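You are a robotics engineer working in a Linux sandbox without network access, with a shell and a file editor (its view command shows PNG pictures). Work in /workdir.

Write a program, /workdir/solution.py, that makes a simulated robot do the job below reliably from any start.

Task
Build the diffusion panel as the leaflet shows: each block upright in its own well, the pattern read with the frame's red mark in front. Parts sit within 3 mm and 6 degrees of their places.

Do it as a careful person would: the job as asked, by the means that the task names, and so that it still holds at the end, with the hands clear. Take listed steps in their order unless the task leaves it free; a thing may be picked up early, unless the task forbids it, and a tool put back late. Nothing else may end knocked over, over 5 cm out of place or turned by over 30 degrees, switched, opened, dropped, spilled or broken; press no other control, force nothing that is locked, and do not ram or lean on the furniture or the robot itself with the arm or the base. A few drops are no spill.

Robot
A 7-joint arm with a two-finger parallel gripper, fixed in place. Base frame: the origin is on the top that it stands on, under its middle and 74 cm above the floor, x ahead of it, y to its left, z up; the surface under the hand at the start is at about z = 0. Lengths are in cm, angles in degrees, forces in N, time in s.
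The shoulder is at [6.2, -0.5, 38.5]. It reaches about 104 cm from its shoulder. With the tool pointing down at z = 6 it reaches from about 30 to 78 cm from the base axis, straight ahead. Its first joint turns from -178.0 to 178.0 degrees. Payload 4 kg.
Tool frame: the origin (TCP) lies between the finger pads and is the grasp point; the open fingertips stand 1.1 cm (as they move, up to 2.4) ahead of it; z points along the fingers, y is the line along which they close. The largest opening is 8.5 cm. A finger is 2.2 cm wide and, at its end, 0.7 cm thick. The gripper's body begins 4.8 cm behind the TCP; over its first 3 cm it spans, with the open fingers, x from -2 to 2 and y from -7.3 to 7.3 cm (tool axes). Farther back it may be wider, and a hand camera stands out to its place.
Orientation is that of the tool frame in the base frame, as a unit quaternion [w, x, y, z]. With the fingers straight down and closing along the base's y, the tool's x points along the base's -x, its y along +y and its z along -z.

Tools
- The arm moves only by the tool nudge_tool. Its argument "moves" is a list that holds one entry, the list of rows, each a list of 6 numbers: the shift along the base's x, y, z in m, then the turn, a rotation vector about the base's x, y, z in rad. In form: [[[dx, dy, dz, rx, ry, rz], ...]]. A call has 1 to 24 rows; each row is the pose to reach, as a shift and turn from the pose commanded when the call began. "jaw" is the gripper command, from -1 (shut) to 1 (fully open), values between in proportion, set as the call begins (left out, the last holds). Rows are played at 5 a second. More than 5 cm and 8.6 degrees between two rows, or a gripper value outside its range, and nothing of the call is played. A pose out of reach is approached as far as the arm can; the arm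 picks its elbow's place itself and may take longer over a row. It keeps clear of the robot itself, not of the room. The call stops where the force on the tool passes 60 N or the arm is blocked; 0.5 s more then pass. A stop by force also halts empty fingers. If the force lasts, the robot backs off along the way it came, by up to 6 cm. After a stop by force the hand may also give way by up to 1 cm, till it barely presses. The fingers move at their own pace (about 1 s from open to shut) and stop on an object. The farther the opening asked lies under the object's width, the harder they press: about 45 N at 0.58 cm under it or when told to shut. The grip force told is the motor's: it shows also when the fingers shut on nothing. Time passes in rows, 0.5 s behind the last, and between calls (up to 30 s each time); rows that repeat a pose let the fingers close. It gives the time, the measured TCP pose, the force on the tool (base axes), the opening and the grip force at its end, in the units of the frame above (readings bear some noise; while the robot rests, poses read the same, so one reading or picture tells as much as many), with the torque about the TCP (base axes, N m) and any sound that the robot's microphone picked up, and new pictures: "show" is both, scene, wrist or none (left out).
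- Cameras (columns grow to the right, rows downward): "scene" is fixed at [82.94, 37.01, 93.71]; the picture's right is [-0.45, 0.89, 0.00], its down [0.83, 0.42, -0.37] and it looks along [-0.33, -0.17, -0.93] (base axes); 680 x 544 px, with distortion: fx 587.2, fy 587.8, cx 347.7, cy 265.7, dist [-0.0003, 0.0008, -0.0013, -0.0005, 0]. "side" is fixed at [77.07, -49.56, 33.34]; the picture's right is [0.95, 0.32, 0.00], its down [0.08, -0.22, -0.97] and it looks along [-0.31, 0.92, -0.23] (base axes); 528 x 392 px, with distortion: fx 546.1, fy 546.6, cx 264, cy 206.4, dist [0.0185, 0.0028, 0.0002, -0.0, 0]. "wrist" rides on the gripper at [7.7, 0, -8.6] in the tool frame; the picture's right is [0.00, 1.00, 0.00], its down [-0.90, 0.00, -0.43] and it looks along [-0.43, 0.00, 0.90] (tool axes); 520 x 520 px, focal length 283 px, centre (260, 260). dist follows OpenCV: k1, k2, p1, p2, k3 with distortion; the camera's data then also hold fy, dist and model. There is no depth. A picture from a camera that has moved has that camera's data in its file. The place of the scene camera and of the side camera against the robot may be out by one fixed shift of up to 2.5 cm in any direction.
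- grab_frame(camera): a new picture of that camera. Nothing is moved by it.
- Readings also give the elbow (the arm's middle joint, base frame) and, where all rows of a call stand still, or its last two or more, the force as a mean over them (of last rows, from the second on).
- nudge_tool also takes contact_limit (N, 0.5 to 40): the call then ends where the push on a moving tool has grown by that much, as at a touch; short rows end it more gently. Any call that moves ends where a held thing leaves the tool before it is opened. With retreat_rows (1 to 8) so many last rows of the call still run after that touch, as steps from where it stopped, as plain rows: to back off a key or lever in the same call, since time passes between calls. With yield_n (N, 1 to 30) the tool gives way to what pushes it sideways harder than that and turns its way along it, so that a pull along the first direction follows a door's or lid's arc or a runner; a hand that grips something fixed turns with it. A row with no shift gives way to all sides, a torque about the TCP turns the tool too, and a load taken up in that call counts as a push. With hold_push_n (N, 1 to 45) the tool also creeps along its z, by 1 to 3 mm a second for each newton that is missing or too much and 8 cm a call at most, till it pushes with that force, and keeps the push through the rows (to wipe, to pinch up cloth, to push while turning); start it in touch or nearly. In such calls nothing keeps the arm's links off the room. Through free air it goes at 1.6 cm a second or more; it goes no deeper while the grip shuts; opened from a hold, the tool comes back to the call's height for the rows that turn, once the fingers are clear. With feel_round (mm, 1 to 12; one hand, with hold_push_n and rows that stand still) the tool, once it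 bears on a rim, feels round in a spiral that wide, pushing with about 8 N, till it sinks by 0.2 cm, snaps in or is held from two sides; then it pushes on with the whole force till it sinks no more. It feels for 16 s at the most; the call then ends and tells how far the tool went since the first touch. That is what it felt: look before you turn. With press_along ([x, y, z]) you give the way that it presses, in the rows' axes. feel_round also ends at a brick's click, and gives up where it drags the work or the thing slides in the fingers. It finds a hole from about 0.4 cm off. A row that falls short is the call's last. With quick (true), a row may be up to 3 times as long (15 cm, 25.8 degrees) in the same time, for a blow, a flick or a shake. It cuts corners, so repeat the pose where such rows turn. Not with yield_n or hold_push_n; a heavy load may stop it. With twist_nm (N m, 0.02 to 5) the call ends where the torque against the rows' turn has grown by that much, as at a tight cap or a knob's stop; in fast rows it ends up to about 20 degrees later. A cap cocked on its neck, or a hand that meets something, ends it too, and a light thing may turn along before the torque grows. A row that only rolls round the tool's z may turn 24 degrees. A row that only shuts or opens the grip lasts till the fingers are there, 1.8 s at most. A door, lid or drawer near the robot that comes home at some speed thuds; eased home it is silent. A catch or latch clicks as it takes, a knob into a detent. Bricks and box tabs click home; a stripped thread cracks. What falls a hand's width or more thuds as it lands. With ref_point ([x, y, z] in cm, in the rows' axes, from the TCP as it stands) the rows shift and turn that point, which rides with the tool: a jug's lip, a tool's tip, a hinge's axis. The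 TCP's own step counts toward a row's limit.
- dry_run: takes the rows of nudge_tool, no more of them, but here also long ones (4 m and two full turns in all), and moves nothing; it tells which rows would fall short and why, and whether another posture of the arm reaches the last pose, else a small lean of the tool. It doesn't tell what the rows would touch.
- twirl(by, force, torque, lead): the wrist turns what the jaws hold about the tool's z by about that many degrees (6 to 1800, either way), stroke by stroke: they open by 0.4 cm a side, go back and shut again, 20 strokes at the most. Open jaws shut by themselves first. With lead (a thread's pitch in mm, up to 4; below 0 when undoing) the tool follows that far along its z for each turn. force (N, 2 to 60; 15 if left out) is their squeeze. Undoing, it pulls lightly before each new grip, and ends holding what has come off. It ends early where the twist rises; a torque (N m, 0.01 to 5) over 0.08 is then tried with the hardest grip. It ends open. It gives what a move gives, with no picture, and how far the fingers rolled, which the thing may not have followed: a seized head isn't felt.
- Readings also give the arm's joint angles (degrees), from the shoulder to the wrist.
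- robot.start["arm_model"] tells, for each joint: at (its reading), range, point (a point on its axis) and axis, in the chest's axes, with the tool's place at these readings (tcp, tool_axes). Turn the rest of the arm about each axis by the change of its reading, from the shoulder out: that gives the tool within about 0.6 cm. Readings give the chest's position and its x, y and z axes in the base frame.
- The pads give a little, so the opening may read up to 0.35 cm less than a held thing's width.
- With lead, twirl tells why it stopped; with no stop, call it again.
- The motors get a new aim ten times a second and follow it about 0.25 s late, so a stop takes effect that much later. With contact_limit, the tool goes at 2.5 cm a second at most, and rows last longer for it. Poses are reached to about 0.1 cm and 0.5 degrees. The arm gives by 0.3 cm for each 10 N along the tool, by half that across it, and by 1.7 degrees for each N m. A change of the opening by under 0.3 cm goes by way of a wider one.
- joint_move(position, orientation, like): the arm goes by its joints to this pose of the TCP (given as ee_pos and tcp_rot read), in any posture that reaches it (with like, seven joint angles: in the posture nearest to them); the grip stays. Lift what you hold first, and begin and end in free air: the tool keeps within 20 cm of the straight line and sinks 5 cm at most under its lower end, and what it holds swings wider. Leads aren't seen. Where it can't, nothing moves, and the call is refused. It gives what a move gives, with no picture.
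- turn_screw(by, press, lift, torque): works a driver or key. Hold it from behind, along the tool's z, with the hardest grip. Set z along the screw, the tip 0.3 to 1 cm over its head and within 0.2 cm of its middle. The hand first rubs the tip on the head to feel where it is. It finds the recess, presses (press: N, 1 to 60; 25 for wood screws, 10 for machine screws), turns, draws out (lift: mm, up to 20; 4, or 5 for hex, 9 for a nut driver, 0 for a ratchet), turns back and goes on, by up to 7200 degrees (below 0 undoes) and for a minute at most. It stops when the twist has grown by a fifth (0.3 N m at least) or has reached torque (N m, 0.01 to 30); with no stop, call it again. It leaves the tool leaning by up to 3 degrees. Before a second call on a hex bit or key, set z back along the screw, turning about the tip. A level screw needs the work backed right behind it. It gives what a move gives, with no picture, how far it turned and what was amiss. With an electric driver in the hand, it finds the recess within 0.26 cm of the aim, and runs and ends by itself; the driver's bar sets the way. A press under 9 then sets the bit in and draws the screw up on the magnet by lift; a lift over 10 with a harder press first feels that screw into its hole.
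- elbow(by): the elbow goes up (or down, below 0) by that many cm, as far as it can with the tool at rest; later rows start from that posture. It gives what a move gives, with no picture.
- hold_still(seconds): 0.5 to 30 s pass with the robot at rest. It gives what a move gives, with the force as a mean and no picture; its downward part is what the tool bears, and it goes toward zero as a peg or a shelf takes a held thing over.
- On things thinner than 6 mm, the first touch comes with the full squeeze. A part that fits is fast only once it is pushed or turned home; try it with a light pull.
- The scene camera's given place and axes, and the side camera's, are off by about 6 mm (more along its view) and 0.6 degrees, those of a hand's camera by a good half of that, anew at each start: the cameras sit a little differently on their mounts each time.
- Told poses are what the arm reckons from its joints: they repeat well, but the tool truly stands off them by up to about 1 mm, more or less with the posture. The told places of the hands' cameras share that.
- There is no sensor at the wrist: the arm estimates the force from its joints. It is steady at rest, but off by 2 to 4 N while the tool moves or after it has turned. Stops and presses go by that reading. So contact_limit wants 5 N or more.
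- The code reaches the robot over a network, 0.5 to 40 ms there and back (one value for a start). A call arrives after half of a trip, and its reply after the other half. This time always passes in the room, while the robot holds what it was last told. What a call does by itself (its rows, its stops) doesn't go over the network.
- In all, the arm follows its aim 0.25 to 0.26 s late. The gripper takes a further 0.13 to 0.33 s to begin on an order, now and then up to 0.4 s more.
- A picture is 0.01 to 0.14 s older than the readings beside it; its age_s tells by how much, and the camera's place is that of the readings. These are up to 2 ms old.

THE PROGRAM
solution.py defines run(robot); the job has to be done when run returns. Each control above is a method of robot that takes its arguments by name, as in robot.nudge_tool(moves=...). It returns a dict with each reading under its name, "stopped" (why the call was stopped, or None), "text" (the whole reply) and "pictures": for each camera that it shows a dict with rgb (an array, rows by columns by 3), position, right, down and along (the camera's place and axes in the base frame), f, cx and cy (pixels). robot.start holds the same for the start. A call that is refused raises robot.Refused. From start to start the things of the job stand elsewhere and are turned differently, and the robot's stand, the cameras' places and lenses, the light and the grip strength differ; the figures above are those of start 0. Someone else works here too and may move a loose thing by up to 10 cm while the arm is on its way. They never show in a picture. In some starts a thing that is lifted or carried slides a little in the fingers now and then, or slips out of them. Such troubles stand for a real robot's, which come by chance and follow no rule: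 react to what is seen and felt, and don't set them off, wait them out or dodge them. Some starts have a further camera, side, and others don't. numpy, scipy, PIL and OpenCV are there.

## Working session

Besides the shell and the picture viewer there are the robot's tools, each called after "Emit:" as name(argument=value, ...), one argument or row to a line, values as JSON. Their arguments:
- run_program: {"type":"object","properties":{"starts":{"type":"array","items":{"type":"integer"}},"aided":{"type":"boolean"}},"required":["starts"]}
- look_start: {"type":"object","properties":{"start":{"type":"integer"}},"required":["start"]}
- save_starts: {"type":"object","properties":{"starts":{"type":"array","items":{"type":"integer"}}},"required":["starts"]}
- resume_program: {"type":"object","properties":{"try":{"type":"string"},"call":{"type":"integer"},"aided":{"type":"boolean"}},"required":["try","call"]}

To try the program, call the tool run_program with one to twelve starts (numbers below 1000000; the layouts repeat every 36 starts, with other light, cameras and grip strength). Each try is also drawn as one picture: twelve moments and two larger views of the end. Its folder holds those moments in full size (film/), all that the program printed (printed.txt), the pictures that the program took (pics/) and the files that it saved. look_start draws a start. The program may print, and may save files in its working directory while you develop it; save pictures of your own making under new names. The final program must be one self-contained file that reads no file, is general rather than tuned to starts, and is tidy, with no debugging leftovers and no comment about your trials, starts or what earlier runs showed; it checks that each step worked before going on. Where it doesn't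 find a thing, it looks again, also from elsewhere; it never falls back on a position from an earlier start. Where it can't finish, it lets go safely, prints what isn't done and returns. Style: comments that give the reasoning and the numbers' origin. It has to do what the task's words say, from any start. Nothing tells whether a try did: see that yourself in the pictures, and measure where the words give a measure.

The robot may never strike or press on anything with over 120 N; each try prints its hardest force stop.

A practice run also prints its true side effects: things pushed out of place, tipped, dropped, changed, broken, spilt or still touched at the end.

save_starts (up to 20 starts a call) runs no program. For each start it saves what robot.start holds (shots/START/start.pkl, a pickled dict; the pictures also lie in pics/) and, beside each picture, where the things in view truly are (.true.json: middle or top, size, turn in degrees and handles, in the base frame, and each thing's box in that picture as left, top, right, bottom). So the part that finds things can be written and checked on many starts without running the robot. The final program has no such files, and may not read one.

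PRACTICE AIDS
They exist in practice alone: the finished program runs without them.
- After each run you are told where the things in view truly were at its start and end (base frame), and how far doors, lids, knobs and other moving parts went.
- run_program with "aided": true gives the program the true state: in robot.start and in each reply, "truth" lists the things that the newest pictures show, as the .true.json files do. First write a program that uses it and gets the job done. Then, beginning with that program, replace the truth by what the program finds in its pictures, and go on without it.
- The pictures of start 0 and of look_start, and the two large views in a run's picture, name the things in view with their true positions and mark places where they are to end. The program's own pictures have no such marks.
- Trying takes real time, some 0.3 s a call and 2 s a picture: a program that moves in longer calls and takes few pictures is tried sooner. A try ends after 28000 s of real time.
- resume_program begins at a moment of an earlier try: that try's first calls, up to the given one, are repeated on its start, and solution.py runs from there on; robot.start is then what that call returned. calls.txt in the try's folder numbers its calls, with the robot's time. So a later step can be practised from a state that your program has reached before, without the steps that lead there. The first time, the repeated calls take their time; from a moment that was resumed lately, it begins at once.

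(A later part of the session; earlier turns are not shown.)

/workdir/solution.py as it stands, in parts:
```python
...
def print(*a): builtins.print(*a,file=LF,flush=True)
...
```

Emit:
run_program(
  starts=[1,2,3,7,12,15,17,21,25,35],
  aided=true,
)

```text
start 1: the program ran to its end; ended at 223 s after 129 calls; force stops 0; side effects: none; picture: runs/006_start1/film.png
truly, at the start (base frame, cm): panel frame middle [41.8, 37.0, 2.2], turned 90.0 degrees; panel block middle [47.3, 12.0, 3.4], turned 86.0 degrees; panel block middle [42.1, 5.6, 5.4], turned 93.0 degrees; panel block middle [47.3, 55.0, 2.4], turned 91.0 degrees; panel block middle [40.3, 62.0, 4.4], turned 89.0 degrees; panel block middle [41.5, 20.1, 3.4], turned -167.0 degrees; panel block middle [34.8, 53.2, 4.4], turned -96.0 degrees; panel block middle [54.3, 55.0, 2.4], turned 92.0 degrees; panel block middle [47.3, 62.0, 3.4], turned 90.0 degrees; panel block middle [33.3, 12.0, 5.4], turned 88.0 degrees; panel block middle [54.3, 12.0, 2.4], turned 86.0 degrees; panel block middle [40.3, 69.0, 5.4], turned 93.0 degrees; panel block middle [47.3, 5.0, 4.4], turned 91.0 degrees; panel block middle [47.3, 69.0, 5.4], turned 89.0 degrees; panel block middle [54.3, 19.0, 2.4], turned 87.0 degrees; panel block middle [33.3, 19.0, 4.4], turned 94.0 degrees
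truly, at the end (base frame, cm): panel frame middle [41.8, 37.1, 2.2], turned 90.0 degrees; panel block middle [48.0, 41.2, 4.9], turned 90.0 degrees; panel block middle [42.1, 5.6, 5.4], turned 93.0 degrees; panel block middle [48.0, 28.8, 3.9], turned 90.0 degrees; panel block middle [40.5, 62.5, 4.4], turned 89.0 degrees; panel block middle [48.0, 32.9, 4.9], turned 180.0 degrees; panel block middle [34.8, 53.2, 4.4], turned -96.0 degrees; panel block middle [43.9, 41.2, 3.9], turned 90.0 degrees; panel block middle [38.0, 38.6, 5.2], turned -90.0 degrees; panel block middle [33.3, 12.0, 5.4], turned 88.0 degrees; panel block middle [39.7, 45.2, 3.9], turned 90.0 degrees; panel block middle [40.3, 69.0, 5.4], turned 93.0 degrees; panel block middle [47.3, 5.0, 4.4], turned 91.0 degrees; panel block middle [47.3, 69.0, 5.4], turned 89.0 degrees; panel block middle [39.8, 33.0, 3.9], turned 90.0 degrees; panel block middle [33.3, 19.0, 4.4], turned 94.0 degrees
FRAME 80.3 [41.8, 37.1, 2.2]
INHAND 5 lift 131.1 [ 1.3 -0.1  0.1] 0 3.59 20.8
INHAND 5 carry 134.3 [ 1.3 -0.1  0. ] 0 3.59 20.8
INHAND 5 above 135.8 [ 1.2 -0.  -0.6] 2 3.63 20.9
INHAND 5 insert 137.3 [ 1.1 -0.  -2.2] 1 3.59 20.5
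UNSEATED 140.6 [38.0, 38.6, 5.2] 90
INHAND 7 lift 151.5 [ 0.4 -3.3  0.6] 0 0.0 15.8
LOST stopped in row 3: the held thing left the tool; the commanded pose is now the measured one None [39.86, 59.46, 9.4] [40.5, 62.5, 4.4] 0
INHAND 7 lift 159.6 [-0.3  1.8 12.5] 0 0.0 16.9
LOST None None [35.1, 54.28, 21.29] [34.8, 53.2, 4.4] 0
INHAND 7 lift 169.6 [-0.3  1.7 12.4] 0 0.0 16.7
LOST None None [47.51, 6.09, 21.18] [47.3, 5.0, 4.4] 0
INHAND 7 lift 178.3 [-0.5  1.7 12.5] 0 0.0 15.9
LOST None None [33.56, 20.09, 21.26] [33.3, 19.0, 4.4] 0
INHAND 9 lift 186.6 [-0.4  1.7 14. ] 0 0.0 13.4
LOST None None [42.32, 6.64, 24.79] [42.1, 5.6, 5.4] 0
INHAND 9 lift 195.0 [-0.4  1.8 14.1] 0 0.0 16.9
LOST None None [33.55, 13.09, 24.85] [33.3, 12.0, 5.4] 0
INHAND 9 lift 206.4 [ 0.4 -2.9 10.7] 0 0.0 17.1
LOST None None [39.85, 65.38, 21.26] [40.3, 69.0, 5.4] 0
INHAND 9 lift 218.0 [ 3.3 -3.5  7.1] 0 0.0 14.5
LOST None None [43.7, 64.73, 17.44] [47.3, 69.0, 5.4] 0

start 2: the program ran to its end; ended at 265 s after 157 calls; force stops 0; side effects: none; picture: runs/006_start2/film.png
truly, at the start (base frame, cm): panel frame middle [46.8, 27.0, 2.2], turned 90.0 degrees; panel block middle [53.6, 3.1, 3.4], turned -134.0 degrees; panel block middle [45.3, -5.0, 5.4], turned 93.0 degrees; panel block middle [52.3, 45.0, 2.4], turned 91.0 degrees; panel block middle [45.3, 52.0, 4.4], turned 89.0 degrees; panel block middle [45.3, 9.0, 3.4], turned 87.0 degrees; panel block middle [38.3, 45.0, 4.4], turned 94.0 degrees; panel block middle [59.3, 45.0, 2.4], turned 92.0 degrees; panel block middle [52.3, 52.0, 3.4], turned 90.0 degrees; panel block middle [38.3, 2.0, 5.4], turned 88.0 degrees; panel block middle [59.3, 2.0, 2.4], turned 86.0 degrees; panel block middle [45.3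, 59.0, 5.4], turned 93.0 degrees; panel block middle [52.3, -5.0, 4.4], turned 91.0 degrees; panel block middle [52.3, 59.0, 5.4], turned 89.0 degrees; panel block middle [59.3, 9.0, 2.4], turned 87.0 degrees; panel block middle [38.3, 9.0, 4.4], turned 94.0 degrees
truly, at the end (base frame, cm): panel frame middle [46.8, 27.0, 2.2], turned 90.0 degrees; panel block middle [53.0, 31.1, 4.9], turned 180.0 degrees; panel block middle [53.0, 35.2, 6.9], turned 90.0 degrees; panel block middle [53.0, 18.8, 3.9], turned 90.0 degrees; panel block middle [53.0, 27.0, 5.9], turned 90.0 degrees; panel block middle [53.0, 22.9, 4.9], turned 90.0 degrees; panel block middle [48.9, 35.2, 5.9], turned 90.0 degrees; panel block middle [48.9, 31.1, 3.9], turned 90.0 degrees; panel block middle [44.8, 27.0, 4.9], turned 0.0 degrees; panel block middle [48.8, 27.0, 6.9], turned 90.0 degrees; panel block middle [44.8, 35.2, 3.9], turned 90.0 degrees; panel block middle [48.8, 18.8, 6.9], turned 90.0 degrees; panel block middle [48.9, 22.9, 5.9], turned 90.0 degrees; panel block middle [52.3, 59.0, 5.4], turned 89.0 degrees; panel block middle [44.8, 22.9, 3.9], turned 90.0 degrees; panel block middle [44.8, 18.8, 5.9], turned 90.0 degrees
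INHAND 5 carry 133.4 [ 0.1 -0.   0.2] 0 3.6 42.2
INHAND 5 above 134.9 [ 0.  -0.   0.3] 0 3.6 43.3
INHAND 5 insert 136.7 [0.1 0.  0.3] 0 3.6 43.4
INHAND 9 lift 259.7 [ 0.3 -2.2  7.8] 0 0.0 34.8
LOST None None [51.92, 56.69, 18.54] [52.3, 59.0, 5.4] 0

start 3: the program ran to its end; ended at 249 s after 153 calls; force stops 0; side effects: none; picture: runs/006_start3/film.png
truly, at the start (base frame, cm): panel frame middle [46.8, 27.0, 2.2], turned 90.0 degrees; panel block middle [52.3, 2.0, 3.4], turned 86.0 degrees; panel block middle [45.3, -5.0, 5.4], turned 93.0 degrees; panel block middle [51.4, 43.6, 2.4], turned -40.0 degrees; panel block middle [45.3, 52.0, 4.4], turned 89.0 degrees; panel block middle [45.3, 9.0, 3.4], turned 87.0 degrees; panel block middle [38.3, 45.0, 4.4], turned 94.0 degrees; panel block middle [59.3, 45.0, 2.4], turned 92.0 degrees; panel block middle [53.4, 52.4, 3.4], turned 63.0 degrees; panel block middle [38.3, 2.0, 5.4], turned 88.0 degrees; panel block middle [59.3, 2.0, 2.4], turned 86.0 degrees; panel block middle [45.3, 59.0, 5.4], turned 93.0 degrees; panel block middle [52.3, -5.0, 4.4], turned 91.0 degrees; panel block middle [52.3, 59.0, 5.4], turned 89.0 degrees; panel block middle [59.3, 9.0, 2.4], turned 87.0 degrees; panel block middle [38.3, 9.0, 4.4], turned 94.0 degrees
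truly, at the end (base frame, cm): panel frame middle [46.8, 27.0, 2.2], turned 90.0 degrees; panel block middle [53.0, 31.1, 4.9], turned 90.0 degrees; panel block middle [52.9, 35.2, 6.9], turned 89.0 degrees; panel block middle [53.0, 18.8, 3.9], turned -90.0 degrees; panel block middle [53.0, 27.0, 5.9], turned 90.0 degrees; panel block middle [53.0, 22.9, 4.9], turned 90.0 degrees; panel block middle [48.9, 35.3, 5.9], turned 90.0 degrees; panel block middle [48.9, 31.1, 3.9], turned 90.0 degrees; panel block middle [44.8, 27.0, 4.9], turned 0.0 degrees; panel block middle [40.6, 1.7, 5.7], turned 86.0 degrees; panel block middle [44.8, 35.2, 3.9], turned 90.0 degrees; panel block middle [48.8, 27.0, 6.9], turned 90.0 degrees; panel block middle [48.9, 22.9, 5.9], turned 90.0 degrees; panel block middle [52.3, 59.0, 5.4], turned 89.0 degrees; panel block middle [44.8, 22.9, 3.9], turned 90.0 degrees; panel block middle [44.8, 18.8, 5.9], turned 90.0 degrees
INHAND 9 lift 216.7 [ 2.2  0.2 11.5] 23 0.0 23.7
LOST stopped in row 4: the held thing left the tool; the commanded pose is now the measured one None [38.34, 1.95, 22.52] [40.6, 1.7, 5.7] 23
INHAND 9 lift 243.9 [ 0.3 -2.1  7.9] 0 0.0 24.7
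LOST None None [51.84, 56.84, 18.62] [52.3, 59.0, 5.4] 0

start 7: the program ran to its end; ended at 242 s after 148 calls; force stops 0; side effects: none; picture: runs/006_start7/film.png
truly, at the start (base frame, cm): panel frame middle [47.9, 31.4, 2.2], turned 90.0 degrees; panel block middle [53.4, 6.4, 3.4], turned 86.0 degrees; panel block middle [46.4, -0.6, 5.4], turned 93.0 degrees; panel block middle [53.4, 49.4, 2.4], turned 91.0 degrees; panel block middle [46.3, 56.4, 4.4], turned 89.0 degrees; panel block middle [46.4, 13.4, 3.4], turned 87.0 degrees; panel block middle [39.4, 49.4, 4.4], turned 94.0 degrees; panel block middle [60.4, 49.4, 2.4], turned 92.0 degrees; panel block middle [54.2, 57.4, 3.4], turned -57.0 degrees; panel block middle [39.4, 6.4, 5.4], turned 88.0 degrees; panel block middle [60.4, 6.4, 2.4], turned 86.0 degrees; panel block middle [46.3, 63.4, 5.4], turned 93.0 degrees; panel block middle [55.2, -1.2, 4.4], turned 161.0 degrees; panel block middle [54.9, 63.8, 5.4], turned 93.0 degrees; panel block middle [60.4, 13.4, 2.4], turned 87.0 degrees; panel block middle [39.4, 13.4, 4.4], turned 94.0 degrees
truly, at the end (base frame, cm): panel frame middle [47.9, 31.4, 2.2], turned 90.0 degrees; panel block middle [54.1, 35.5, 4.9], turned 90.0 degrees; panel block middle [54.0, 39.6, 6.9], turned 91.0 degrees; panel block middle [54.0, 23.2, 3.9], turned 91.0 degrees; panel block middle [54.0, 31.4, 5.9], turned 90.0 degrees; panel block middle [54.0, 27.3, 4.9], turned 91.0 degrees; panel block middle [49.9, 39.6, 5.9], turned 90.0 degrees; panel block middle [49.9, 35.5, 3.9], turned 90.0 degrees; panel block middle [54.7, 56.9, 3.4], turned -57.0 degrees; panel block middle [49.9, 31.4, 6.9], turned 90.0 degrees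; panel block middle [45.8, 39.6, 3.9], turned 90.0 degrees; panel block middle [46.4, 63.3, 5.4], turned 93.0 degrees; panel block middle [50.0, 27.3, 5.9], turned -180.0 degrees; panel block middle [54.9, 63.8, 5.4], turned 93.0 degrees; panel block middle [45.9, 27.3, 3.9], turned 90.0 degrees; panel block middle [39.5, 12.3, 4.4], turned 86.0 degrees
MOVED close 78.2 [60.4, 13.4, 2.4] [62.6, 7.2, 2.4] 86.0 0
INHAND 5 lift 133.2 [ 1.4 -0.9  3. ] 0 0.0 26.8
LOST stopped in row 3: the held thing left the tool; the commanded pose is now the measured one None [53.9, 55.38, 9.67] [54.7, 56.9, 3.4] 0
INHAND 7 lift 142.0 [ 0.3 -0.  -1. ] 0 3.59 33.6
INHAND 7 carry 143.9 [ 0.3 -0.1 -1. ] 0 3.59 34.0
INHAND 7 above 145.5 [ 0.3 -0.  -1. ] 0 3.59 33.7
INHAND 7 insert 146.9 [ 0.3 -0.  -1. ] 0 3.59 34.0
INHAND 7 lift 187.6 [-0.   1.1 10.1] 0 0.0 19.2
LOST None None [39.42, 13.42, 18.82] [39.5, 12.3, 4.4] 0
INHAND 9 lift 228.8 [ 0.1 -2.3  7.9] 0 0.0 26.4
LOST None None [46.31, 60.88, 18.62] [46.4, 63.3, 5.4] 0
INHAND 9 lift 237.2 [ 7.2 -2.6  9.3] 0 0.0 25.2
LOST None None [47.68, 60.47, 19.82] [54.9, 63.8, 5.4] 0

start 12: the program ran to its end; ended at 266 s after 157 calls; force stops 0; side effects: none; picture: runs/006_start12/film.png
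truly, at the start (base frame, cm): panel frame middle [46.8, 27.0, 2.2], turned 90.0 degrees; panel block middle [52.3, 2.0, 3.4], turned 86.0 degrees; panel block middle [45.3, -5.0, 5.4], turned 93.0 degrees; panel block middle [52.3, 45.0, 2.4], turned 91.0 degrees; panel block middle [44.8, 53.3, 4.4], turned 139.0 degrees; panel block middle [45.3, 9.0, 3.4], turned 87.0 degrees; panel block middle [40.3, 44.6, 4.4], turned -2.0 degrees; panel block middle [59.3, 45.0, 2.4], turned 92.0 degrees; panel block middle [52.3, 52.0, 3.4], turned 90.0 degrees; panel block middle [38.3, 2.0, 5.4], turned 88.0 degrees; panel block middle [60.4, 0.3, 2.4], turned -133.0 degrees; panel block middle [45.3, 59.0, 5.4], turned 93.0 degrees; panel block middle [52.3, -5.0, 4.4], turned 91.0 degrees; panel block middle [52.3, 59.0, 5.4], turned 89.0 degrees; panel block middle [59.3, 9.0, 2.4], turned 87.0 degrees; panel block middle [38.3, 9.0, 4.4], turned 94.0 degrees
truly, at the end (base frame, cm): panel frame middle [46.8, 27.0, 2.2], turned 90.0 degrees; panel block middle [52.9, 31.1, 4.9], turned 90.0 degrees; panel block middle [53.0, 35.2, 6.9], turned 90.0 degrees; panel block middle [52.9, 18.8, 3.9], turned 90.0 degrees; panel block middle [53.0, 27.1, 5.9], turned 90.0 degrees; panel block middle [53.0, 22.9, 4.9], turned 90.0 degrees; panel block middle [48.8, 35.3, 5.9], turned 0.0 degrees; panel block middle [48.8, 31.2, 3.9], turned 90.0 degrees; panel block middle [44.7, 27.1, 4.9], turned 0.0 degrees; panel block middle [48.9, 27.0, 6.9], turned 90.0 degrees; panel block middle [44.7, 35.2, 3.9], turned -180.0 degrees; panel block middle [48.8, 18.8, 6.9], turned 90.0 degrees; panel block middle [48.8, 23.0, 5.9], turned 90.0 degrees; panel block middle [52.3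, 59.0, 5.4], turned 89.0 degrees; panel block middle [44.8, 22.9, 3.9], turned 90.0 degrees; panel block middle [44.7, 18.8, 5.9], turned 90.0 degrees
INHAND 9 lift 261.5 [ 0.2 -2.   7.8] 0 0.0 18.9
LOST None None [51.93, 56.88, 18.5] [52.3, 59.0, 5.4] 0

start 15: the program ran to its end; ended at 249 s after 153 calls; force stops 0; side effects: none; picture: runs/006_start15/film.png
truly, at the start (base frame, cm): panel frame middle [36.8, 37.0, 2.2], turned 90.0 degrees; panel block middle [42.3, 12.0, 3.4], turned 86.0 degrees; panel block middle [35.3, 5.0, 5.4], turned 93.0 degrees; panel block middle [42.3, 55.0, 2.4], turned 91.0 degrees; panel block middle [35.3, 62.0, 4.4], turned 89.0 degrees; panel block middle [36.2, 20.3, 3.4], turned -143.0 degrees; panel block middle [30.0, 53.6, 4.4], turned -84.0 degrees; panel block middle [49.3, 55.0, 2.4], turned 92.0 degrees; panel block middle [42.3, 62.0, 3.4], turned 90.0 degrees; panel block middle [28.3, 12.0, 5.4], turned 88.0 degrees; panel block middle [50.5, 13.5, 2.4], turned 178.0 degrees; panel block middle [35.3, 69.0, 5.4], turned 93.0 degrees; panel block middle [42.3, 5.0, 4.4], turned 91.0 degrees; panel block middle [42.3, 69.0, 5.4], turned 89.0 degrees; panel block middle [49.3, 19.0, 2.4], turned 87.0 degrees; panel block middle [29.7, 20.7, 4.4], turned -68.0 degrees
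truly, at the end (base frame, cm): panel frame middle [36.8, 37.0, 2.2], turned 90.0 degrees; panel block middle [43.0, 41.2, 4.9], turned 90.0 degrees; panel block middle [43.0, 45.2, 6.9], turned 90.0 degrees; panel block middle [43.0, 28.8, 3.9], turned 90.0 degrees; panel block middle [43.0, 37.0, 5.9], turned 90.0 degrees; panel block middle [42.9, 33.0, 4.9], turned 180.0 degrees; panel block middle [38.9, 45.2, 5.9], turned -91.0 degrees; panel block middle [38.9, 41.2, 3.9], turned 90.0 degrees; panel block middle [34.7, 37.0, 4.9], turned 0.0 degrees; panel block middle [38.9, 37.0, 6.9], turned 90.0 degrees; panel block middle [34.7, 45.3, 3.9], turned 90.0 degrees; panel block middle [35.3, 69.0, 5.4], turned 93.0 degrees; panel block middle [38.9, 33.0, 5.9], turned 90.0 degrees; panel block middle [42.2, 68.9, 5.4], turned 91.0 degrees; panel block middle [34.8, 32.9, 3.9], turned 90.0 degrees; panel block middle [34.8, 28.8, 5.9], turned -90.0 degrees
INHAND 9 lift 232.8 [-0.1 -1.9  7.9] 0 0.0 25.9
LOST None None [35.35, 66.95, 18.64] [35.3, 69.0, 5.4] 0
INHAND 9 lift 243.4 [ 3.  -2.1  6. ] 0 0.0 31.0
LOST None None [38.95, 66.4, 16.63] [42.2, 68.9, 5.4] 0

start 17: the program ran to its end; ended at 255 s after 158 calls; force stops 0; side effects: none; picture: runs/006_start17/film.png
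truly, at the start (base frame, cm): panel frame middle [46.8, 27.0, 2.2], turned 90.0 degrees; panel block middle [52.3, 2.0, 3.4], turned 86.0 degrees; panel block middle [45.3, -5.0, 5.4], turned 93.0 degrees; panel block middle [52.3, 45.0, 2.4], turned 91.0 degrees; panel block middle [45.3, 52.0, 4.4], turned 89.0 degrees; panel block middle [45.3, 9.0, 3.4], turned 87.0 degrees; panel block middle [38.3, 45.0, 4.4], turned 94.0 degrees; panel block middle [59.3, 45.0, 2.4], turned 92.0 degrees; panel block middle [52.3, 52.0, 3.4], turned 90.0 degrees; panel block middle [38.3, 2.0, 5.4], turned 88.0 degrees; panel block middle [60.4, 1.5, 2.4], turned 127.0 degrees; panel block middle [45.3, 59.0, 5.4], turned 93.0 degrees; panel block middle [51.9, -6.1, 4.4], turned 5.0 degrees; panel block middle [52.3, 59.0, 5.4], turned 89.0 degrees; panel block middle [59.3, 9.0, 2.4], turned 87.0 degrees; panel block middle [38.3, 9.0, 4.4], turned 94.0 degrees
truly, at the end (base frame, cm): panel frame middle [46.8, 27.0, 2.2], turned 90.0 degrees; panel block middle [53.0, 31.1, 4.9], turned 90.0 degrees; panel block middle [53.0, 35.2, 6.9], turned 90.0 degrees; panel block middle [52.9, 18.7, 3.9], turned 90.0 degrees; panel block middle [53.0, 26.9, 5.9], turned 90.0 degrees; panel block middle [52.9, 22.8, 4.9], turned 90.0 degrees; panel block middle [48.9, 35.2, 5.9], turned 90.0 degrees; panel block middle [48.9, 31.1, 3.9], turned 90.0 degrees; panel block middle [44.4, 27.0, 5.3], turned 0.0 degrees; panel block middle [48.9, 27.0, 6.9], turned 90.0 degrees; panel block middle [44.8, 35.2, 3.9], turned 90.0 degrees; panel block middle [48.8, 18.8, 6.9], turned 90.0 degrees; panel block middle [48.9, 22.9, 5.9], turned 0.0 degrees; panel block middle [52.3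, 59.0, 5.4], turned 89.0 degrees; panel block middle [44.7, 22.9, 3.9], turned 90.0 degrees; panel block middle [35.4, 14.2, 2.7], turned 3.0 degrees
MOVED close 78.0 [59.3, 9.0, 2.4] [59.6, 2.4, 2.4] 91.0 0
MOVED hover 80.0 [59.6, 2.4, 2.4] [59.8, 0.6, 2.4] 91.0 0
INHAND 5 insert 137.7 [ 0.3  0.1 -0. ] 0 3.61 22.7
UNSEATED 140.0 [44.4, 27.0, 5.3] 18
INHAND 7 carry 180.1 [0.  0.1 0.4] 0 3.61 21.9
INHAND 7 above 181.6 [0.1 0.1 0.4] 0 3.61 22.7
INHAND 7 insert 183.3 [0.  0.  0.4] 0 3.61 22.4
INHAND 7 lift 192.2 [-2.5 -5.5 11.8] 90 0.0 8.7
LOST None None [38.29, 8.95, 18.81] [35.4, 14.2, 2.7] 90
INHAND 9 lift 250.2 [-0.  -1.9  3.6] 0 0.0 18.9
LOST stopped in row 2: the held thing left the tool; the commanded pose is now the measured one None [52.26, 57.07, 14.31] [52.3, 59.0, 5.4] 0

start 21: the program ran to its end; ended at 265 s after 160 calls; force stops 0; side effects: none; picture: runs/006_start21/film.png
truly, at the start (base frame, cm): panel frame middle [47.2, 29.9, 2.2], turned 179.0 degrees; panel block middle [52.3, 2.0, 3.4], turned 86.0 degrees; panel block middle [45.3, -5.0, 5.4], turned 93.0 degrees; panel block middle [52.2, 46.0, 2.4], turned 97.0 degrees; panel block middle [45.3, 52.0, 4.4], turned 89.0 degrees; panel block middle [45.3, 9.0, 3.4], turned 87.0 degrees; panel block middle [36.8, 46.3, 4.4], turned 59.0 degrees; panel block middle [59.3, 45.0, 2.4], turned 92.0 degrees; panel block middle [52.3, 52.0, 3.4], turned 90.0 degrees; panel block middle [38.3, 2.0, 5.4], turned 88.0 degrees; panel block middle [58.0, 2.0, 2.4], turned -76.0 degrees; panel block middle [45.3, 59.0, 5.4], turned 93.0 degrees; panel block middle [52.3, -5.0, 4.4], turned 91.0 degrees; panel block middle [52.3, 59.0, 5.4], turned 89.0 degrees; panel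 block middle [58.5, 10.7, 2.4], turned -140.0 degrees; panel block middle [38.3, 9.0, 4.4], turned 94.0 degrees
truly, at the end (base frame, cm): panel frame middle [47.2, 29.9, 2.2], turned 179.0 degrees; panel block middle [43.2, 36.2, 4.9], turned 89.0 degrees; panel block middle [39.1, 36.2, 6.9], turned 89.0 degrees; panel block middle [55.5, 35.9, 3.9], turned -1.0 degrees; panel block middle [47.3, 36.1, 5.9], turned 89.0 degrees; panel block middle [51.4, 36.0, 4.9], turned 88.0 degrees; panel block middle [39.0, 32.1, 5.9], turned -1.0 degrees; panel block middle [43.1, 32.1, 3.9], turned 89.0 degrees; panel block middle [47.2, 27.8, 4.9], turned -1.0 degrees; panel block middle [47.2, 32.0, 6.9], turned 89.0 degrees; panel block middle [39.0, 28.0, 3.9], turned -91.0 degrees; panel block middle [55.4, 31.8, 6.9], turned 89.0 degrees; panel block middle [51.4, 31.9, 5.9], turned 89.0 degrees; panel block middle [52.3, 59.0, 5.4], turned 89.0 degrees; panel block middle [51.2, 27.8, 3.9], turned 179.0 degrees; panel block middle [55.3, 27.8, 5.9], turned 89.0 degrees
MOVED close 188.3 [38.3, 9.0, 4.4] [46.5, 7.3, 4.4] 94.0 0
INHAND 7 lift 195.5 [-0.2 -0.1  0.8] 1 3.6 35.5
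INHAND 7 carry 197.3 [-0.2 -0.1  0.8] 1 3.6 35.8
INHAND 7 above 198.9 [-0.2 -0.   0.8] 1 3.6 35.4
INHAND 7 insert 200.4 [-0.2 -0.   0.7] 1 3.6 35.7
INHAND 9 lift 260.3 [-0.  -2.1  7.9] 0 0.0 28.8
LOST None None [52.19, 56.68, 18.59] [52.3, 59.0, 5.4] 0

start 25: the program ran to its end; ended at 260 s after 163 calls; force stops 0; side effects: none; picture: runs/006_start25/film.png
truly, at the start (base frame, cm): panel frame middle [47.7, 22.5, 2.2], turned 89.0 degrees; panel block middle [52.9, -2.6, 3.4], turned 85.0 degrees; panel block middle [47.5, -11.3, 5.4], turned 99.0 degrees; panel block middle [53.4, 40.4, 2.4], turned 90.0 degrees; panel block middle [47.3, 48.7, 4.4], turned 9.0 degrees; panel block middle [46.0, 4.5, 3.4], turned 86.0 degrees; panel block middle [39.4, 40.6, 4.4], turned 93.0 degrees; panel block middle [60.4, 40.3, 2.4], turned 91.0 degrees; panel block middle [53.4, 47.4, 3.4], turned 89.0 degrees; panel block middle [38.9, -2.4, 5.4], turned 87.0 degrees; panel block middle [61.2, -3.4, 2.4], turned 0.0 degrees; panel block middle [46.5, 54.5, 5.4], turned 92.0 degrees; panel block middle [52.8, -9.6, 4.4], turned 90.0 degrees; panel block middle [53.5, 54.4, 5.4], turned 88.0 degrees; panel block middle [60.0, 4.3, 2.4], turned 86.0 degrees; panel block middle [39.0, 4.6, 4.4], turned 93.0 degrees
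truly, at the end (base frame, cm): panel frame middle [47.7, 22.5, 2.2], turned 89.0 degrees; panel block middle [53.9, 26.5, 4.9], turned 90.0 degrees; panel block middle [53.9, 30.6, 6.9], turned 89.0 degrees; panel block middle [53.7, 14.2, 3.9], turned 89.0 degrees; panel block middle [53.8, 21.7, 6.2], turned -91.0 degrees; panel block middle [53.8, 17.9, 5.3], turned 89.0 degrees; panel block middle [49.8, 30.6, 5.9], turned 90.0 degrees; panel block middle [49.7, 26.5, 3.9], turned 89.0 degrees; panel block middle [45.6, 22.5, 4.9], turned -1.0 degrees; panel block middle [49.7, 22.5, 6.9], turned 89.0 degrees; panel block middle [45.7, 30.8, 4.4], turned -1.0 degrees; panel block middle [49.6, 14.2, 6.9], turned 89.0 degrees; panel block middle [49.6, 18.4, 5.9], turned 89.0 degrees; panel block middle [41.6, 26.6, 5.2], turned 89.0 degrees; panel block middle [45.5, 18.4, 3.9], turned 89.0 degrees; panel block middle [45.5, 14.3, 5.9], turned 89.0 degrees
INHAND 3 lift 48.0 [-0.  -0.2  0. ] 0 3.6 37.1
UNSEATED 71.3 [45.7, 30.8, 4.4] 20
UNSEATED 115.2 [53.8, 17.9, 5.3] 19
INHAND 7 carry 143.2 [-0.3 -0.1  0. ] 0 3.6 36.6
INHAND 7 above 144.8 [-0.2 -0.2  0. ] 0 3.6 36.5
INHAND 7 insert 146.1 [-0.3 -0.2  0. ] 0 3.6 36.5
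UNSEATED 148.5 [53.8, 21.6, 6.2] 17
MOVED hover 150.4 [39.4, 40.6, 4.4] [37.7, 38.0, 4.4] 91.0 0
UNSEATED 258.5 [41.6, 26.6, 5.2] 90

start 35: the program ran to its end; ended at 264 s after 157 calls; force stops 0; side effects: none; picture: runs/006_start35/film.png
truly, at the start (base frame, cm): panel frame middle [48.7, 26.2, 2.2], turned 103.0 degrees; panel block middle [52.3, 2.0, 3.4], turned 86.0 degrees; panel block middle [45.3, -5.0, 5.4], turned 93.0 degrees; panel block middle [52.3, 45.0, 2.4], turned 91.0 degrees; panel block middle [45.3, 52.0, 4.4], turned 89.0 degrees; panel block middle [45.3, 9.0, 3.4], turned 87.0 degrees; panel block middle [38.3, 45.0, 4.4], turned 94.0 degrees; panel block middle [59.3, 45.0, 2.4], turned 92.0 degrees; panel block middle [52.3, 52.0, 3.4], turned 90.0 degrees; panel block middle [38.3, 2.0, 5.4], turned 88.0 degrees; panel block middle [59.3, 2.0, 2.4], turned 86.0 degrees; panel block middle [45.3, 59.0, 5.4], turned 93.0 degrees; panel block middle [53.6, -3.9, 4.4], turned -62.0 degrees; panel block middle [54.2, 57.7, 5.4], turned -101.0 degrees; panel block middle [59.3, 9.0, 2.4], turned 87.0 degrees; panel block middle [38.3, 9.0, 4.4], turned 94.0 degrees
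truly, at the end (base frame, cm): panel frame middle [48.7, 26.2, 2.2], turned 103.0 degrees; panel block middle [53.8, 31.6, 4.9], turned 13.0 degrees; panel block middle [52.9, 35.6, 6.9], turned 103.0 degrees; panel block middle [56.5, 19.6, 3.9], turned 103.0 degrees; panel block middle [54.7, 27.6, 5.9], turned 103.0 degrees; panel block middle [55.7, 23.6, 4.9], turned 103.0 degrees; panel block middle [48.9, 34.7, 5.9], turned 103.0 degrees; panel block middle [49.7, 30.6, 3.9], turned 103.0 degrees; panel block middle [46.7, 25.7, 4.9], turned 13.0 degrees; panel block middle [50.7, 26.7, 6.9], turned 103.0 degrees; panel block middle [44.9, 33.8, 3.9], turned 103.0 degrees; panel block middle [52.6, 18.7, 6.9], turned 103.0 degrees; panel block middle [51.7, 22.7, 5.9], turned -77.0 degrees; panel block middle [54.1, 57.7, 5.4], turned -100.0 degrees; panel block middle [47.7, 21.7, 3.9], turned 103.0 degrees; panel block middle [48.5, 17.7, 5.9], turned 103.0 degrees
INHAND 3 carry 49.9 [-0.  -0.   0.4] 1 3.6 37.0
INHAND 3 above 51.4 [-0.1  0.   0.4] 1 3.6 36.9
INHAND 3 insert 53.1 [-0.1 -0.1  0.2] 0 3.6 36.9
INHAND 5 carry 130.9 [ 0.  -0.   0.4] 0 3.6 36.5
INHAND 5 above 132.5 [-0.   0.   0.3] 0 3.6 36.7
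INHAND 5 insert 134.2 [-0.   0.   0.4] 0 3.6 37.0
INHAND 9 lift 258.8 [-0.3 -2.5  7.8] 0 0.0 29.9
LOST None None [53.9, 55.12, 18.54] [54.1, 57.7, 5.4] 0
```

```bash
cd /workdir; cat > dev/z.py <<'E'
import pickle,cv2,numpy as np,json
from scipy.spatial.transform import Rotation as Rot
ims=[]
for s in (3,17):
    log=pickle.load(open(f'runs/006_start{s}/log.pkl','rb'))
    i=[k for k,r in enumerate(log) if r['tag']=='lost'][0]
    for k in range(i-6,i+1):
        r=log[k]; xy=log[i]['cmd'][0][:2]
        print(r['tag'],r['time_s'],r['ee_pos'],r['width'],r['gripper_force'],r['force'],[(t['centre'],t['yaw'],t['tilt']) for t in r['truth'] if np.linalg.norm(t['centre'][:2]-xy)<6.5])
    ims+=[log[k]['pictures']['wrist']['rgb'][:,:,::-1] for k in (i-3,i-1,i)]
    print([k for k in log[i-1] if k not in log[1]], log[i-1]['text'][-300:])
cv2.imwrite('dev/a.png',np.vstack([np.hstack(ims[:3]),np.hstack(ims[3:])]))
for s in (1,15,7):
    log=pickle.load(open(f'runs/006_start{s}/log.pkl','rb'))
    out=[]
    for r in log:
        w,x,y,z=r['tcp_rot']; R=Rot.from_quat([x,y,z,w]).as_matrix()
        d=np.linalg.norm(r['ee_pos']-31*R[:,2]-[6,0,38.47])
        if d>70: out.append((round(float(d),1),round(float(np.linalg.norm(r['cmd'][0]-31*r['cmd'][1][:,2]-[6,0,38.47])),1),r['joint angles'][3],int('out of reach' in r['text'])))
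        if 'out of reach' in r['text']: t=r['text'][-200:]
    print(out[:14])
print(t)
E
python3 dev/z.py
```

```text
leave 208.3 [53.04, 35.24, 17.14] 4.61 0.1 [-1.4, 1.1, -2.8] [([38.3, 2.0, 5.4], 88.0, 0)]
hover 211.1 [38.35, 1.97, 15.07] 5.18 0.2 [0.2, 1.8, -2.7] [([38.3, 2.0, 5.4], 88.0, 0)]
close 212.0 [38.31, 1.94, 13.17] 5.18 0.1 [-0.1, 0.5, -2.2] [([38.3, 2.0, 5.4], 88.0, 0)]
down 213.1 [38.31, 1.99, 10.8] 5.18 0.1 [-1.4, 0.5, -1.6] [([38.3, 2.0, 5.4], 88.0, 0)]
grip 214.9 [38.31, 1.99, 10.82] 3.6 29.4 [-1.6, 0.5, -1.9] [([38.3, 2.0, 5.4], 88.0, 0)]
lift 216.7 [38.34, 1.95, 22.52] 0.0 23.7 [-1.2, -0.3, -2.1] [([40.6, 1.7, 5.7], 86.0, 23)]
lost 218.0 [38.28, 1.9, 32.58] 6.7 0.0 [-0.3, 0.2, -3.0] [([40.6, 1.7, 5.7], 86.0, 23)]
['stopped in row 4'] 0, 5.2, 37.4, -11.0]
elbow: [19.29, -1.7, 78.39]
joints allow a turn about the tool's z of: [250.0, -270.0]
chest position: [-0.01, -0.01, 38.49]
chest axes: [[1.0, 0.0, 0.0], [0.0, 1.0, 0.0], [0.0, 0.0, 1.0]]
stopped in row 4: the held thing left the tool; the commanded pose is now the measured one
leave 185.6 [48.85, 22.8, 17.02] 4.6 0.0 [-0.5, -0.9, -0.9] [([38.3, 9.0, 4.4], 94.0, 0)]
hover 187.3 [38.27, 8.96, 15.06] 5.2 0.1 [-0.6, 1.1, -0.3] [([38.3, 9.0, 4.4], 94.0, 0)]
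close 188.4 [38.28, 8.93, 11.06] 5.2 0.1 [0.5, -0.4, -0.1] [([38.3, 9.0, 4.4], 94.0, 0)]
down 189.6 [38.31, 8.91, 8.71] 5.2 0.1 [0.4, -0.4, -2.1] [([38.3, 9.0, 4.4], 94.0, 0)]
grip 190.9 [38.31, 8.92, 8.72] 3.61 22.9 [1.0, -0.5, -1.9] [([38.3, 8.9, 4.4], 94.0, 0)]
lift 192.2 [38.29, 8.95, 18.81] 0.0 8.7 [0.1, -1.8, -1.5] [([35.4, 14.2, 2.7], -121.0, 90)]
lost 193.6 [38.31, 9.02, 28.81] 8.0 0.1 [-0.3, -1.4, -1.6] [([35.4, 14.2, 2.7], 3.0, 90)]
[] ment: [0.27, 0.0, -0.01]
width: 0.0
gripper_force: 8.7
joint angles: [0.7, 26.1, -19.2, 124.2, 16.1, 31.9, -28.2]
elbow: [24.3, -0.29, 76.39]
joints allow a turn about the tool's z of: [240.0, -260.0]
chest position: [0.0, -0.01, 38.48]
chest axes: [[1.0, 0.0, 0.0], [0.0, 1.0, 0.0], [0.0, 0.0, 1.0]]
[(73.6, 73.6, 2.4, 0), (73.1, 73.2, 12.9, 0), (73.1, 73.2, 12.7, 0), (73.1, 73.2, 12.7, 0), (73.4, 73.6, 5.6, 0), (73.6, 74.9, 2.1, 1), (73.0, 74.5, 14.4, 0), (73.0, 74.5, 14.0, 0), (73.0, 74.5, 14.0, 0), (73.5, 75.1, 1.5, 0), (73.5, 77.4, 2.1, 1), (73.2, 77.3, 12.0, 0), (73.0, 77.1, 15.4, 0), (73.0, 77.1, 15.4, 0)]
[(70.4, 70.4, 34.8, 0), (70.0, 70.0, 36.9, 0), (70.1, 70.1, 36.6, 0), (70.1, 70.1, 36.6, 0), (70.4, 70.4, 34.9, 0), (72.3, 72.2, 21.8, 0), (71.9, 71.9, 24.5, 0), (71.9, 71.8, 24.8, 0), (71.9, 71.8, 24.8, 0), (72.5, 72.5, 19.5, 0), (73.5, 75.3, 1.3, 1), (73.4, 75.2, 6.4, 0), (73.1, 75.0, 12.2, 0), (73.0, 75.0, 13.2, 0)]
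[(73.5, 73.9, 2.1, 0), (73.6, 73.5, 2.1, 0), (73.6, 73.5, 2.7, 0), (73.5, 73.5, 2.7, 0), (73.5, 73.8, 1.8, 0), (73.6, 75.3, 2.6, 1), (73.1, 75.0, 14.2, 0), (73.0, 75.0, 14.8, 0), (73.1, 75.0, 14.2, 0), (73.2, 73.2, 13.1, 0), (73.5, 74.2, 2.1, 1), (73.5, 75.5, 2.4, 1), (73.3, 75.3, 10.1, 0), (73.2, 75.2, 12.6, 0)]
oulder); short by 1.2 cm and 0.0 degrees)
joints allow a turn about the tool's z of: [120.0, -220.0]
chest position: [-0.0, -0.0, 38.46]
chest axes: [[1.0, 0.0, 0.0], [0.0, 1.0, 0.0], [0.0, 0.0, 1.0]]
```

View /workdir/dev/a.png

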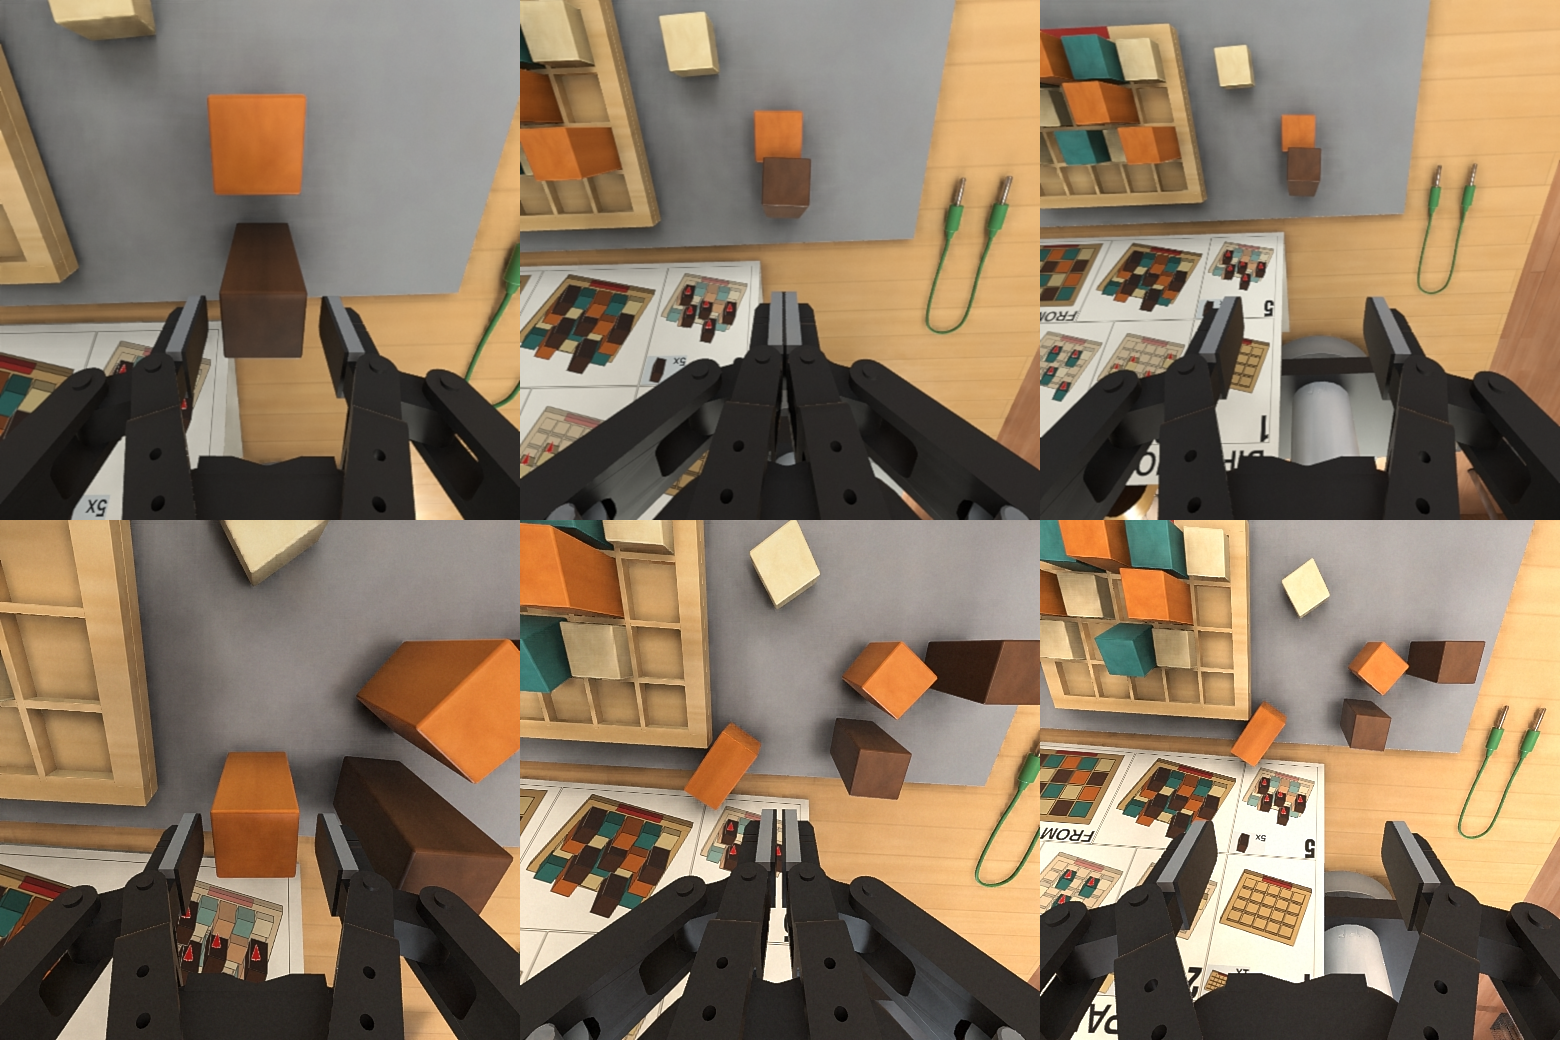

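```bash
cd /workdir; cp solution.py dev/aided_probe.py; cat > dev/geo.py <<'E'
import pickle,cv2,numpy as np,glob
from scipy.spatial.transform import Rotation as Rot
from scipy.optimize import least_squares
def rv(v): return Rot.from_rotvec(v).as_matrix()
def cam(c):
    M=np.stack([c['right'],c['down'],c['along']],1); U,_,Vt=np.linalg.svd(M); return np.array(c['position']),U@Vt
def model(d):
    pitch,well,ox,oy,zo=d
    P=[];T=[];N=[];K=[]
    for i in range(4):
        for j in range(5):
            c=np.array([(j-2)*pitch,(1.5-i)*pitch,0])
            for n in ([1,0,0],[-1,0,0],[0,1,0],[0,-1,0]):
                n=np.array(n,float); t=np.array([-n[1],n[0],0])
                for s in (-1,0,1): P.append(c+n*well/2+t*s);T.append(t);N.append(n);K.append(0)
    for n,a,b in (([1,0,0],ox,oy),([-1,0,0],ox,oy),([0,1,0],oy,ox),([0,-1,0],oy,ox)):
        n=np.array(n,float); t=np.array([-n[1],n[0],0])
        for s in np.linspace(-.95,.95,20):
            if n[1]<0 and abs(s)<.5: continue
            P.append(n*a/2+t*s*b/2+[0,0,zo]);T.append(t);N.append(-n);K.append(1)
    return map(np.array,(P,T,N,K))
for f in sorted(glob.glob('runs/00[56]_start*/log.pkl')):
    log=pickle.load(open(f,'rb'))
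    offs=[];ang=[]
    for r in log:
        if 'wrist' in r['pictures']:
            w,x,y,z=r['tcp_rot']; R=Rot.from_quat([x,y,z,w]).as_matrix(); C,M=cam(r['pictures']['wrist'])
            offs.append(R.T@(C-r['ee_pos'])); ang.append((R.T@M)[:,2])
    F=[t for t in log[0]['truth'] if 'frame' in t['name']][0]
    V=[r['pictures']['wrist'] for r in log if r['tag']=='cal']+[[r for r in log if r['tag']=='survey'][1]['pictures']['wrist']]
    x=np.array([0,0,0,0,0,0,*F['centre'][:2],3.3,np.radians(F['yaw']),4.1,3.75,23.3,19.2,0])
    def proj(x,v,P):
        C,M=cam(v); C=C+M@x[:3]; M=M@rv(x[3:6])
        Q=(P@rv([0,0,x[9]]).T+x[6:9]-C)@M
        return Q[:,:2]/Q[:,2:]*v['f']+259.5
    for rad in (7,5,3,2,1.5):
        P,T,N,K=model(x[10:]); obs=[]
        for v in V:
            u=proj(x,v,P); t=proj(x,v,P+T*.01)-u; t/=np.linalg.norm(t,axis=1)[:,None]
            n=np.stack([-t[:,1],t[:,0]],1); n*=np.sign(((proj(x,v,P+N*.01)-u)*n).sum(1))[:,None]
            s=np.arange(-rad-1,rad+1.01,.5)
            g=u[:,None,None]+n[:,None,None]*s[None,:,None,None]+t[:,None,None]*np.arange(-3,4)[None,None,:,None]
            g=g.reshape(len(u),-1,2).astype('f4')
            pr=cv2.remap(v['rgb'][:,:,:2].astype('f4').mean(2),g,None,cv2.INTER_CUBIC).reshape(len(u),len(s),-1).mean(2)
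            d=pr[:,2:]-pr[:,:-2]; k=d[:,1:-1].argmax(1)+1; a=np.arange(len(u))
            l,m,r_=d[a,k-1],d[a,k],d[a,k+1]
            ok=(m>6)&(m>=l)&(m>=r_)&(u.min(1)>8)&(u[:,0]<512)&(u[:,1]<305)
            off=s[k+1]+.25*(l-r_)/np.minimum(l-2*m+r_,-1e-6)
            obs.append((ok,(u+n*off[:,None])[ok],n[ok]))
        x0=x.copy()
        def res(x):
            P=next(model(x[10:]))
            return np.concatenate([((proj(x,v,P[ok])-q)*n).sum(1) for v,(ok,q,n) in zip(V,obs)])
        if rad>3: x[:10]=least_squares(lambda y:res(np.r_[y,x[10:]]),x[:10],loss='soft_l1',f_scale=.3).x
        else: x=least_squares(res,x,loss='soft_l1',f_scale=.3).x
    print(f[5:16],np.mean(offs,0).round(3),np.mean(ang,0).round(4),'mount',x[:3].round(2),np.degrees(x[3:6]).round(2),'fr',(x[6:9]-[*F['centre'][:2],0]).round(2),'dims',x[10:].round(3),np.median(abs(res(x))).round(2),len(res(x)))
E
python3 dev/geo.py
```

```text
005_start0/ [ 7.658 -0.027 -8.64 ] [-4.309e-01  1.000e-04  9.024e-01] mount [-0.16 -0.08 -0.64] [-0.06 -0.43  1.22] fr [ 0.03 -0.    3.32] dims [4.1460e+00 3.7500e+00 2.3558e+01 1.9425e+01 1.6000e-02] 0.21 1503
005_start4/ [ 7.684  0.04  -8.64 ] [-4.294e-01  2.000e-04  9.031e-01] mount [-0.21  0.17 -0.4 ] [-0.24  0.15  0.34] fr [ 0.03 -0.02  3.41] dims [ 4.1080e+00  3.7240e+00  2.3383e+01  1.9247e+01 -2.1000e-02] 0.15 1481
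006_start1/ [ 7.677 -0.025 -8.628] [-0.4292  0.001   0.9032] mount [0.07 0.06 0.29] [ 0.04 -0.04  0.63] fr [-0.03 -0.05  3.36] dims [4.0780e+00 3.7000e+00 2.3171e+01 1.9108e+01 4.0000e-03] 0.12 1496
006_start12 [ 7.645e+00  8.000e-03 -8.639e+00] [-4.306e-01 -4.000e-04  9.025e-01] mount [ 0.   -0.22 -0.1 ] [-0.22  0.28 -0.2 ] fr [-0.04  0.01  3.39] dims [ 4.111  3.719 23.364 19.266  0.029] 0.11 1499
006_start15 [ 7.658 -0.018 -8.632] [-0.4303 -0.      0.9027] mount [-0.07  0.2   0.59] [-0.18 -0.65  0.08] fr [-0.01 -0.04  3.41] dims [4.0840e+00 3.6760e+00 2.3290e+01 1.9201e+01 1.0000e-03] 0.13 1482
006_start17 [ 7.693 -0.021 -8.633] [-4.301e-01 -4.000e-04  9.028e-01] mount [ 0.12 -0.03  0.04] [-0.11 -0.1  -0.94] fr [-0.03  0.1   3.27] dims [ 4.091  3.711 23.216 19.143  0.053] 0.14 1495
006_start2/ [ 7.662  0.029 -8.639] [-4.298e-01  9.000e-04  9.029e-01] mount [-0.17 -0.2  -0.61] [ 0.01 -0.38  0.58] fr [-0.01 -0.05  3.33] dims [ 4.125  3.739 23.389 19.285  0.052] 0.12 1502
006_start21 [ 7.679 -0.028 -8.634] [-4.290e-01 -4.000e-04  9.033e-01] mount [ 0.   -0.16  0.3 ] [ 0.02 -0.2  -0.07] fr [0.04 0.01 3.4 ] dims [ 4.0840e+00  3.6790e+00  2.3268e+01  1.9152e+01 -1.6000e-02] 0.13 1474
006_start25 [ 7.654 -0.029 -8.638] [-0.4313  0.0014  0.9022] mount [ 0.25 -0.53 -0.66] [-0.24 -0.28  0.64] fr [-0.15 -0.18  3.3 ] dims [4.1060e+00 3.7170e+00 2.3326e+01 1.9231e+01 1.2000e-02] 0.13 1538
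006_start3/ [ 7.703  0.018 -8.635] [-4.298e-01 -7.000e-04  9.029e-01] mount [-0.27 -0.11 -0.19] [-0.15  0.13 -0.26] fr [0.02 0.05 3.38] dims [ 4.105  3.713 23.33  19.251  0.033] 0.13 1497
006_start35 [ 7.697 -0.017 -8.63 ] [-0.429   0.001   0.9033] mount [-0.33 -0.22  0.04] [0.05 0.07 0.39] fr [0.07 0.02 3.37] dims [ 4.086  3.676 23.249 19.164  0.026] 0.09 1480
006_start7/ [ 7.697  0.022 -8.634] [-0.4306 -0.0012  0.9025] mount [ 0.16  0.12 -0.71] [-0.09  0.44 -0.25] fr [-0.01 -0.05  3.34] dims [ 4.093  3.683 23.305 19.238  0.025] 0.13 1500
```

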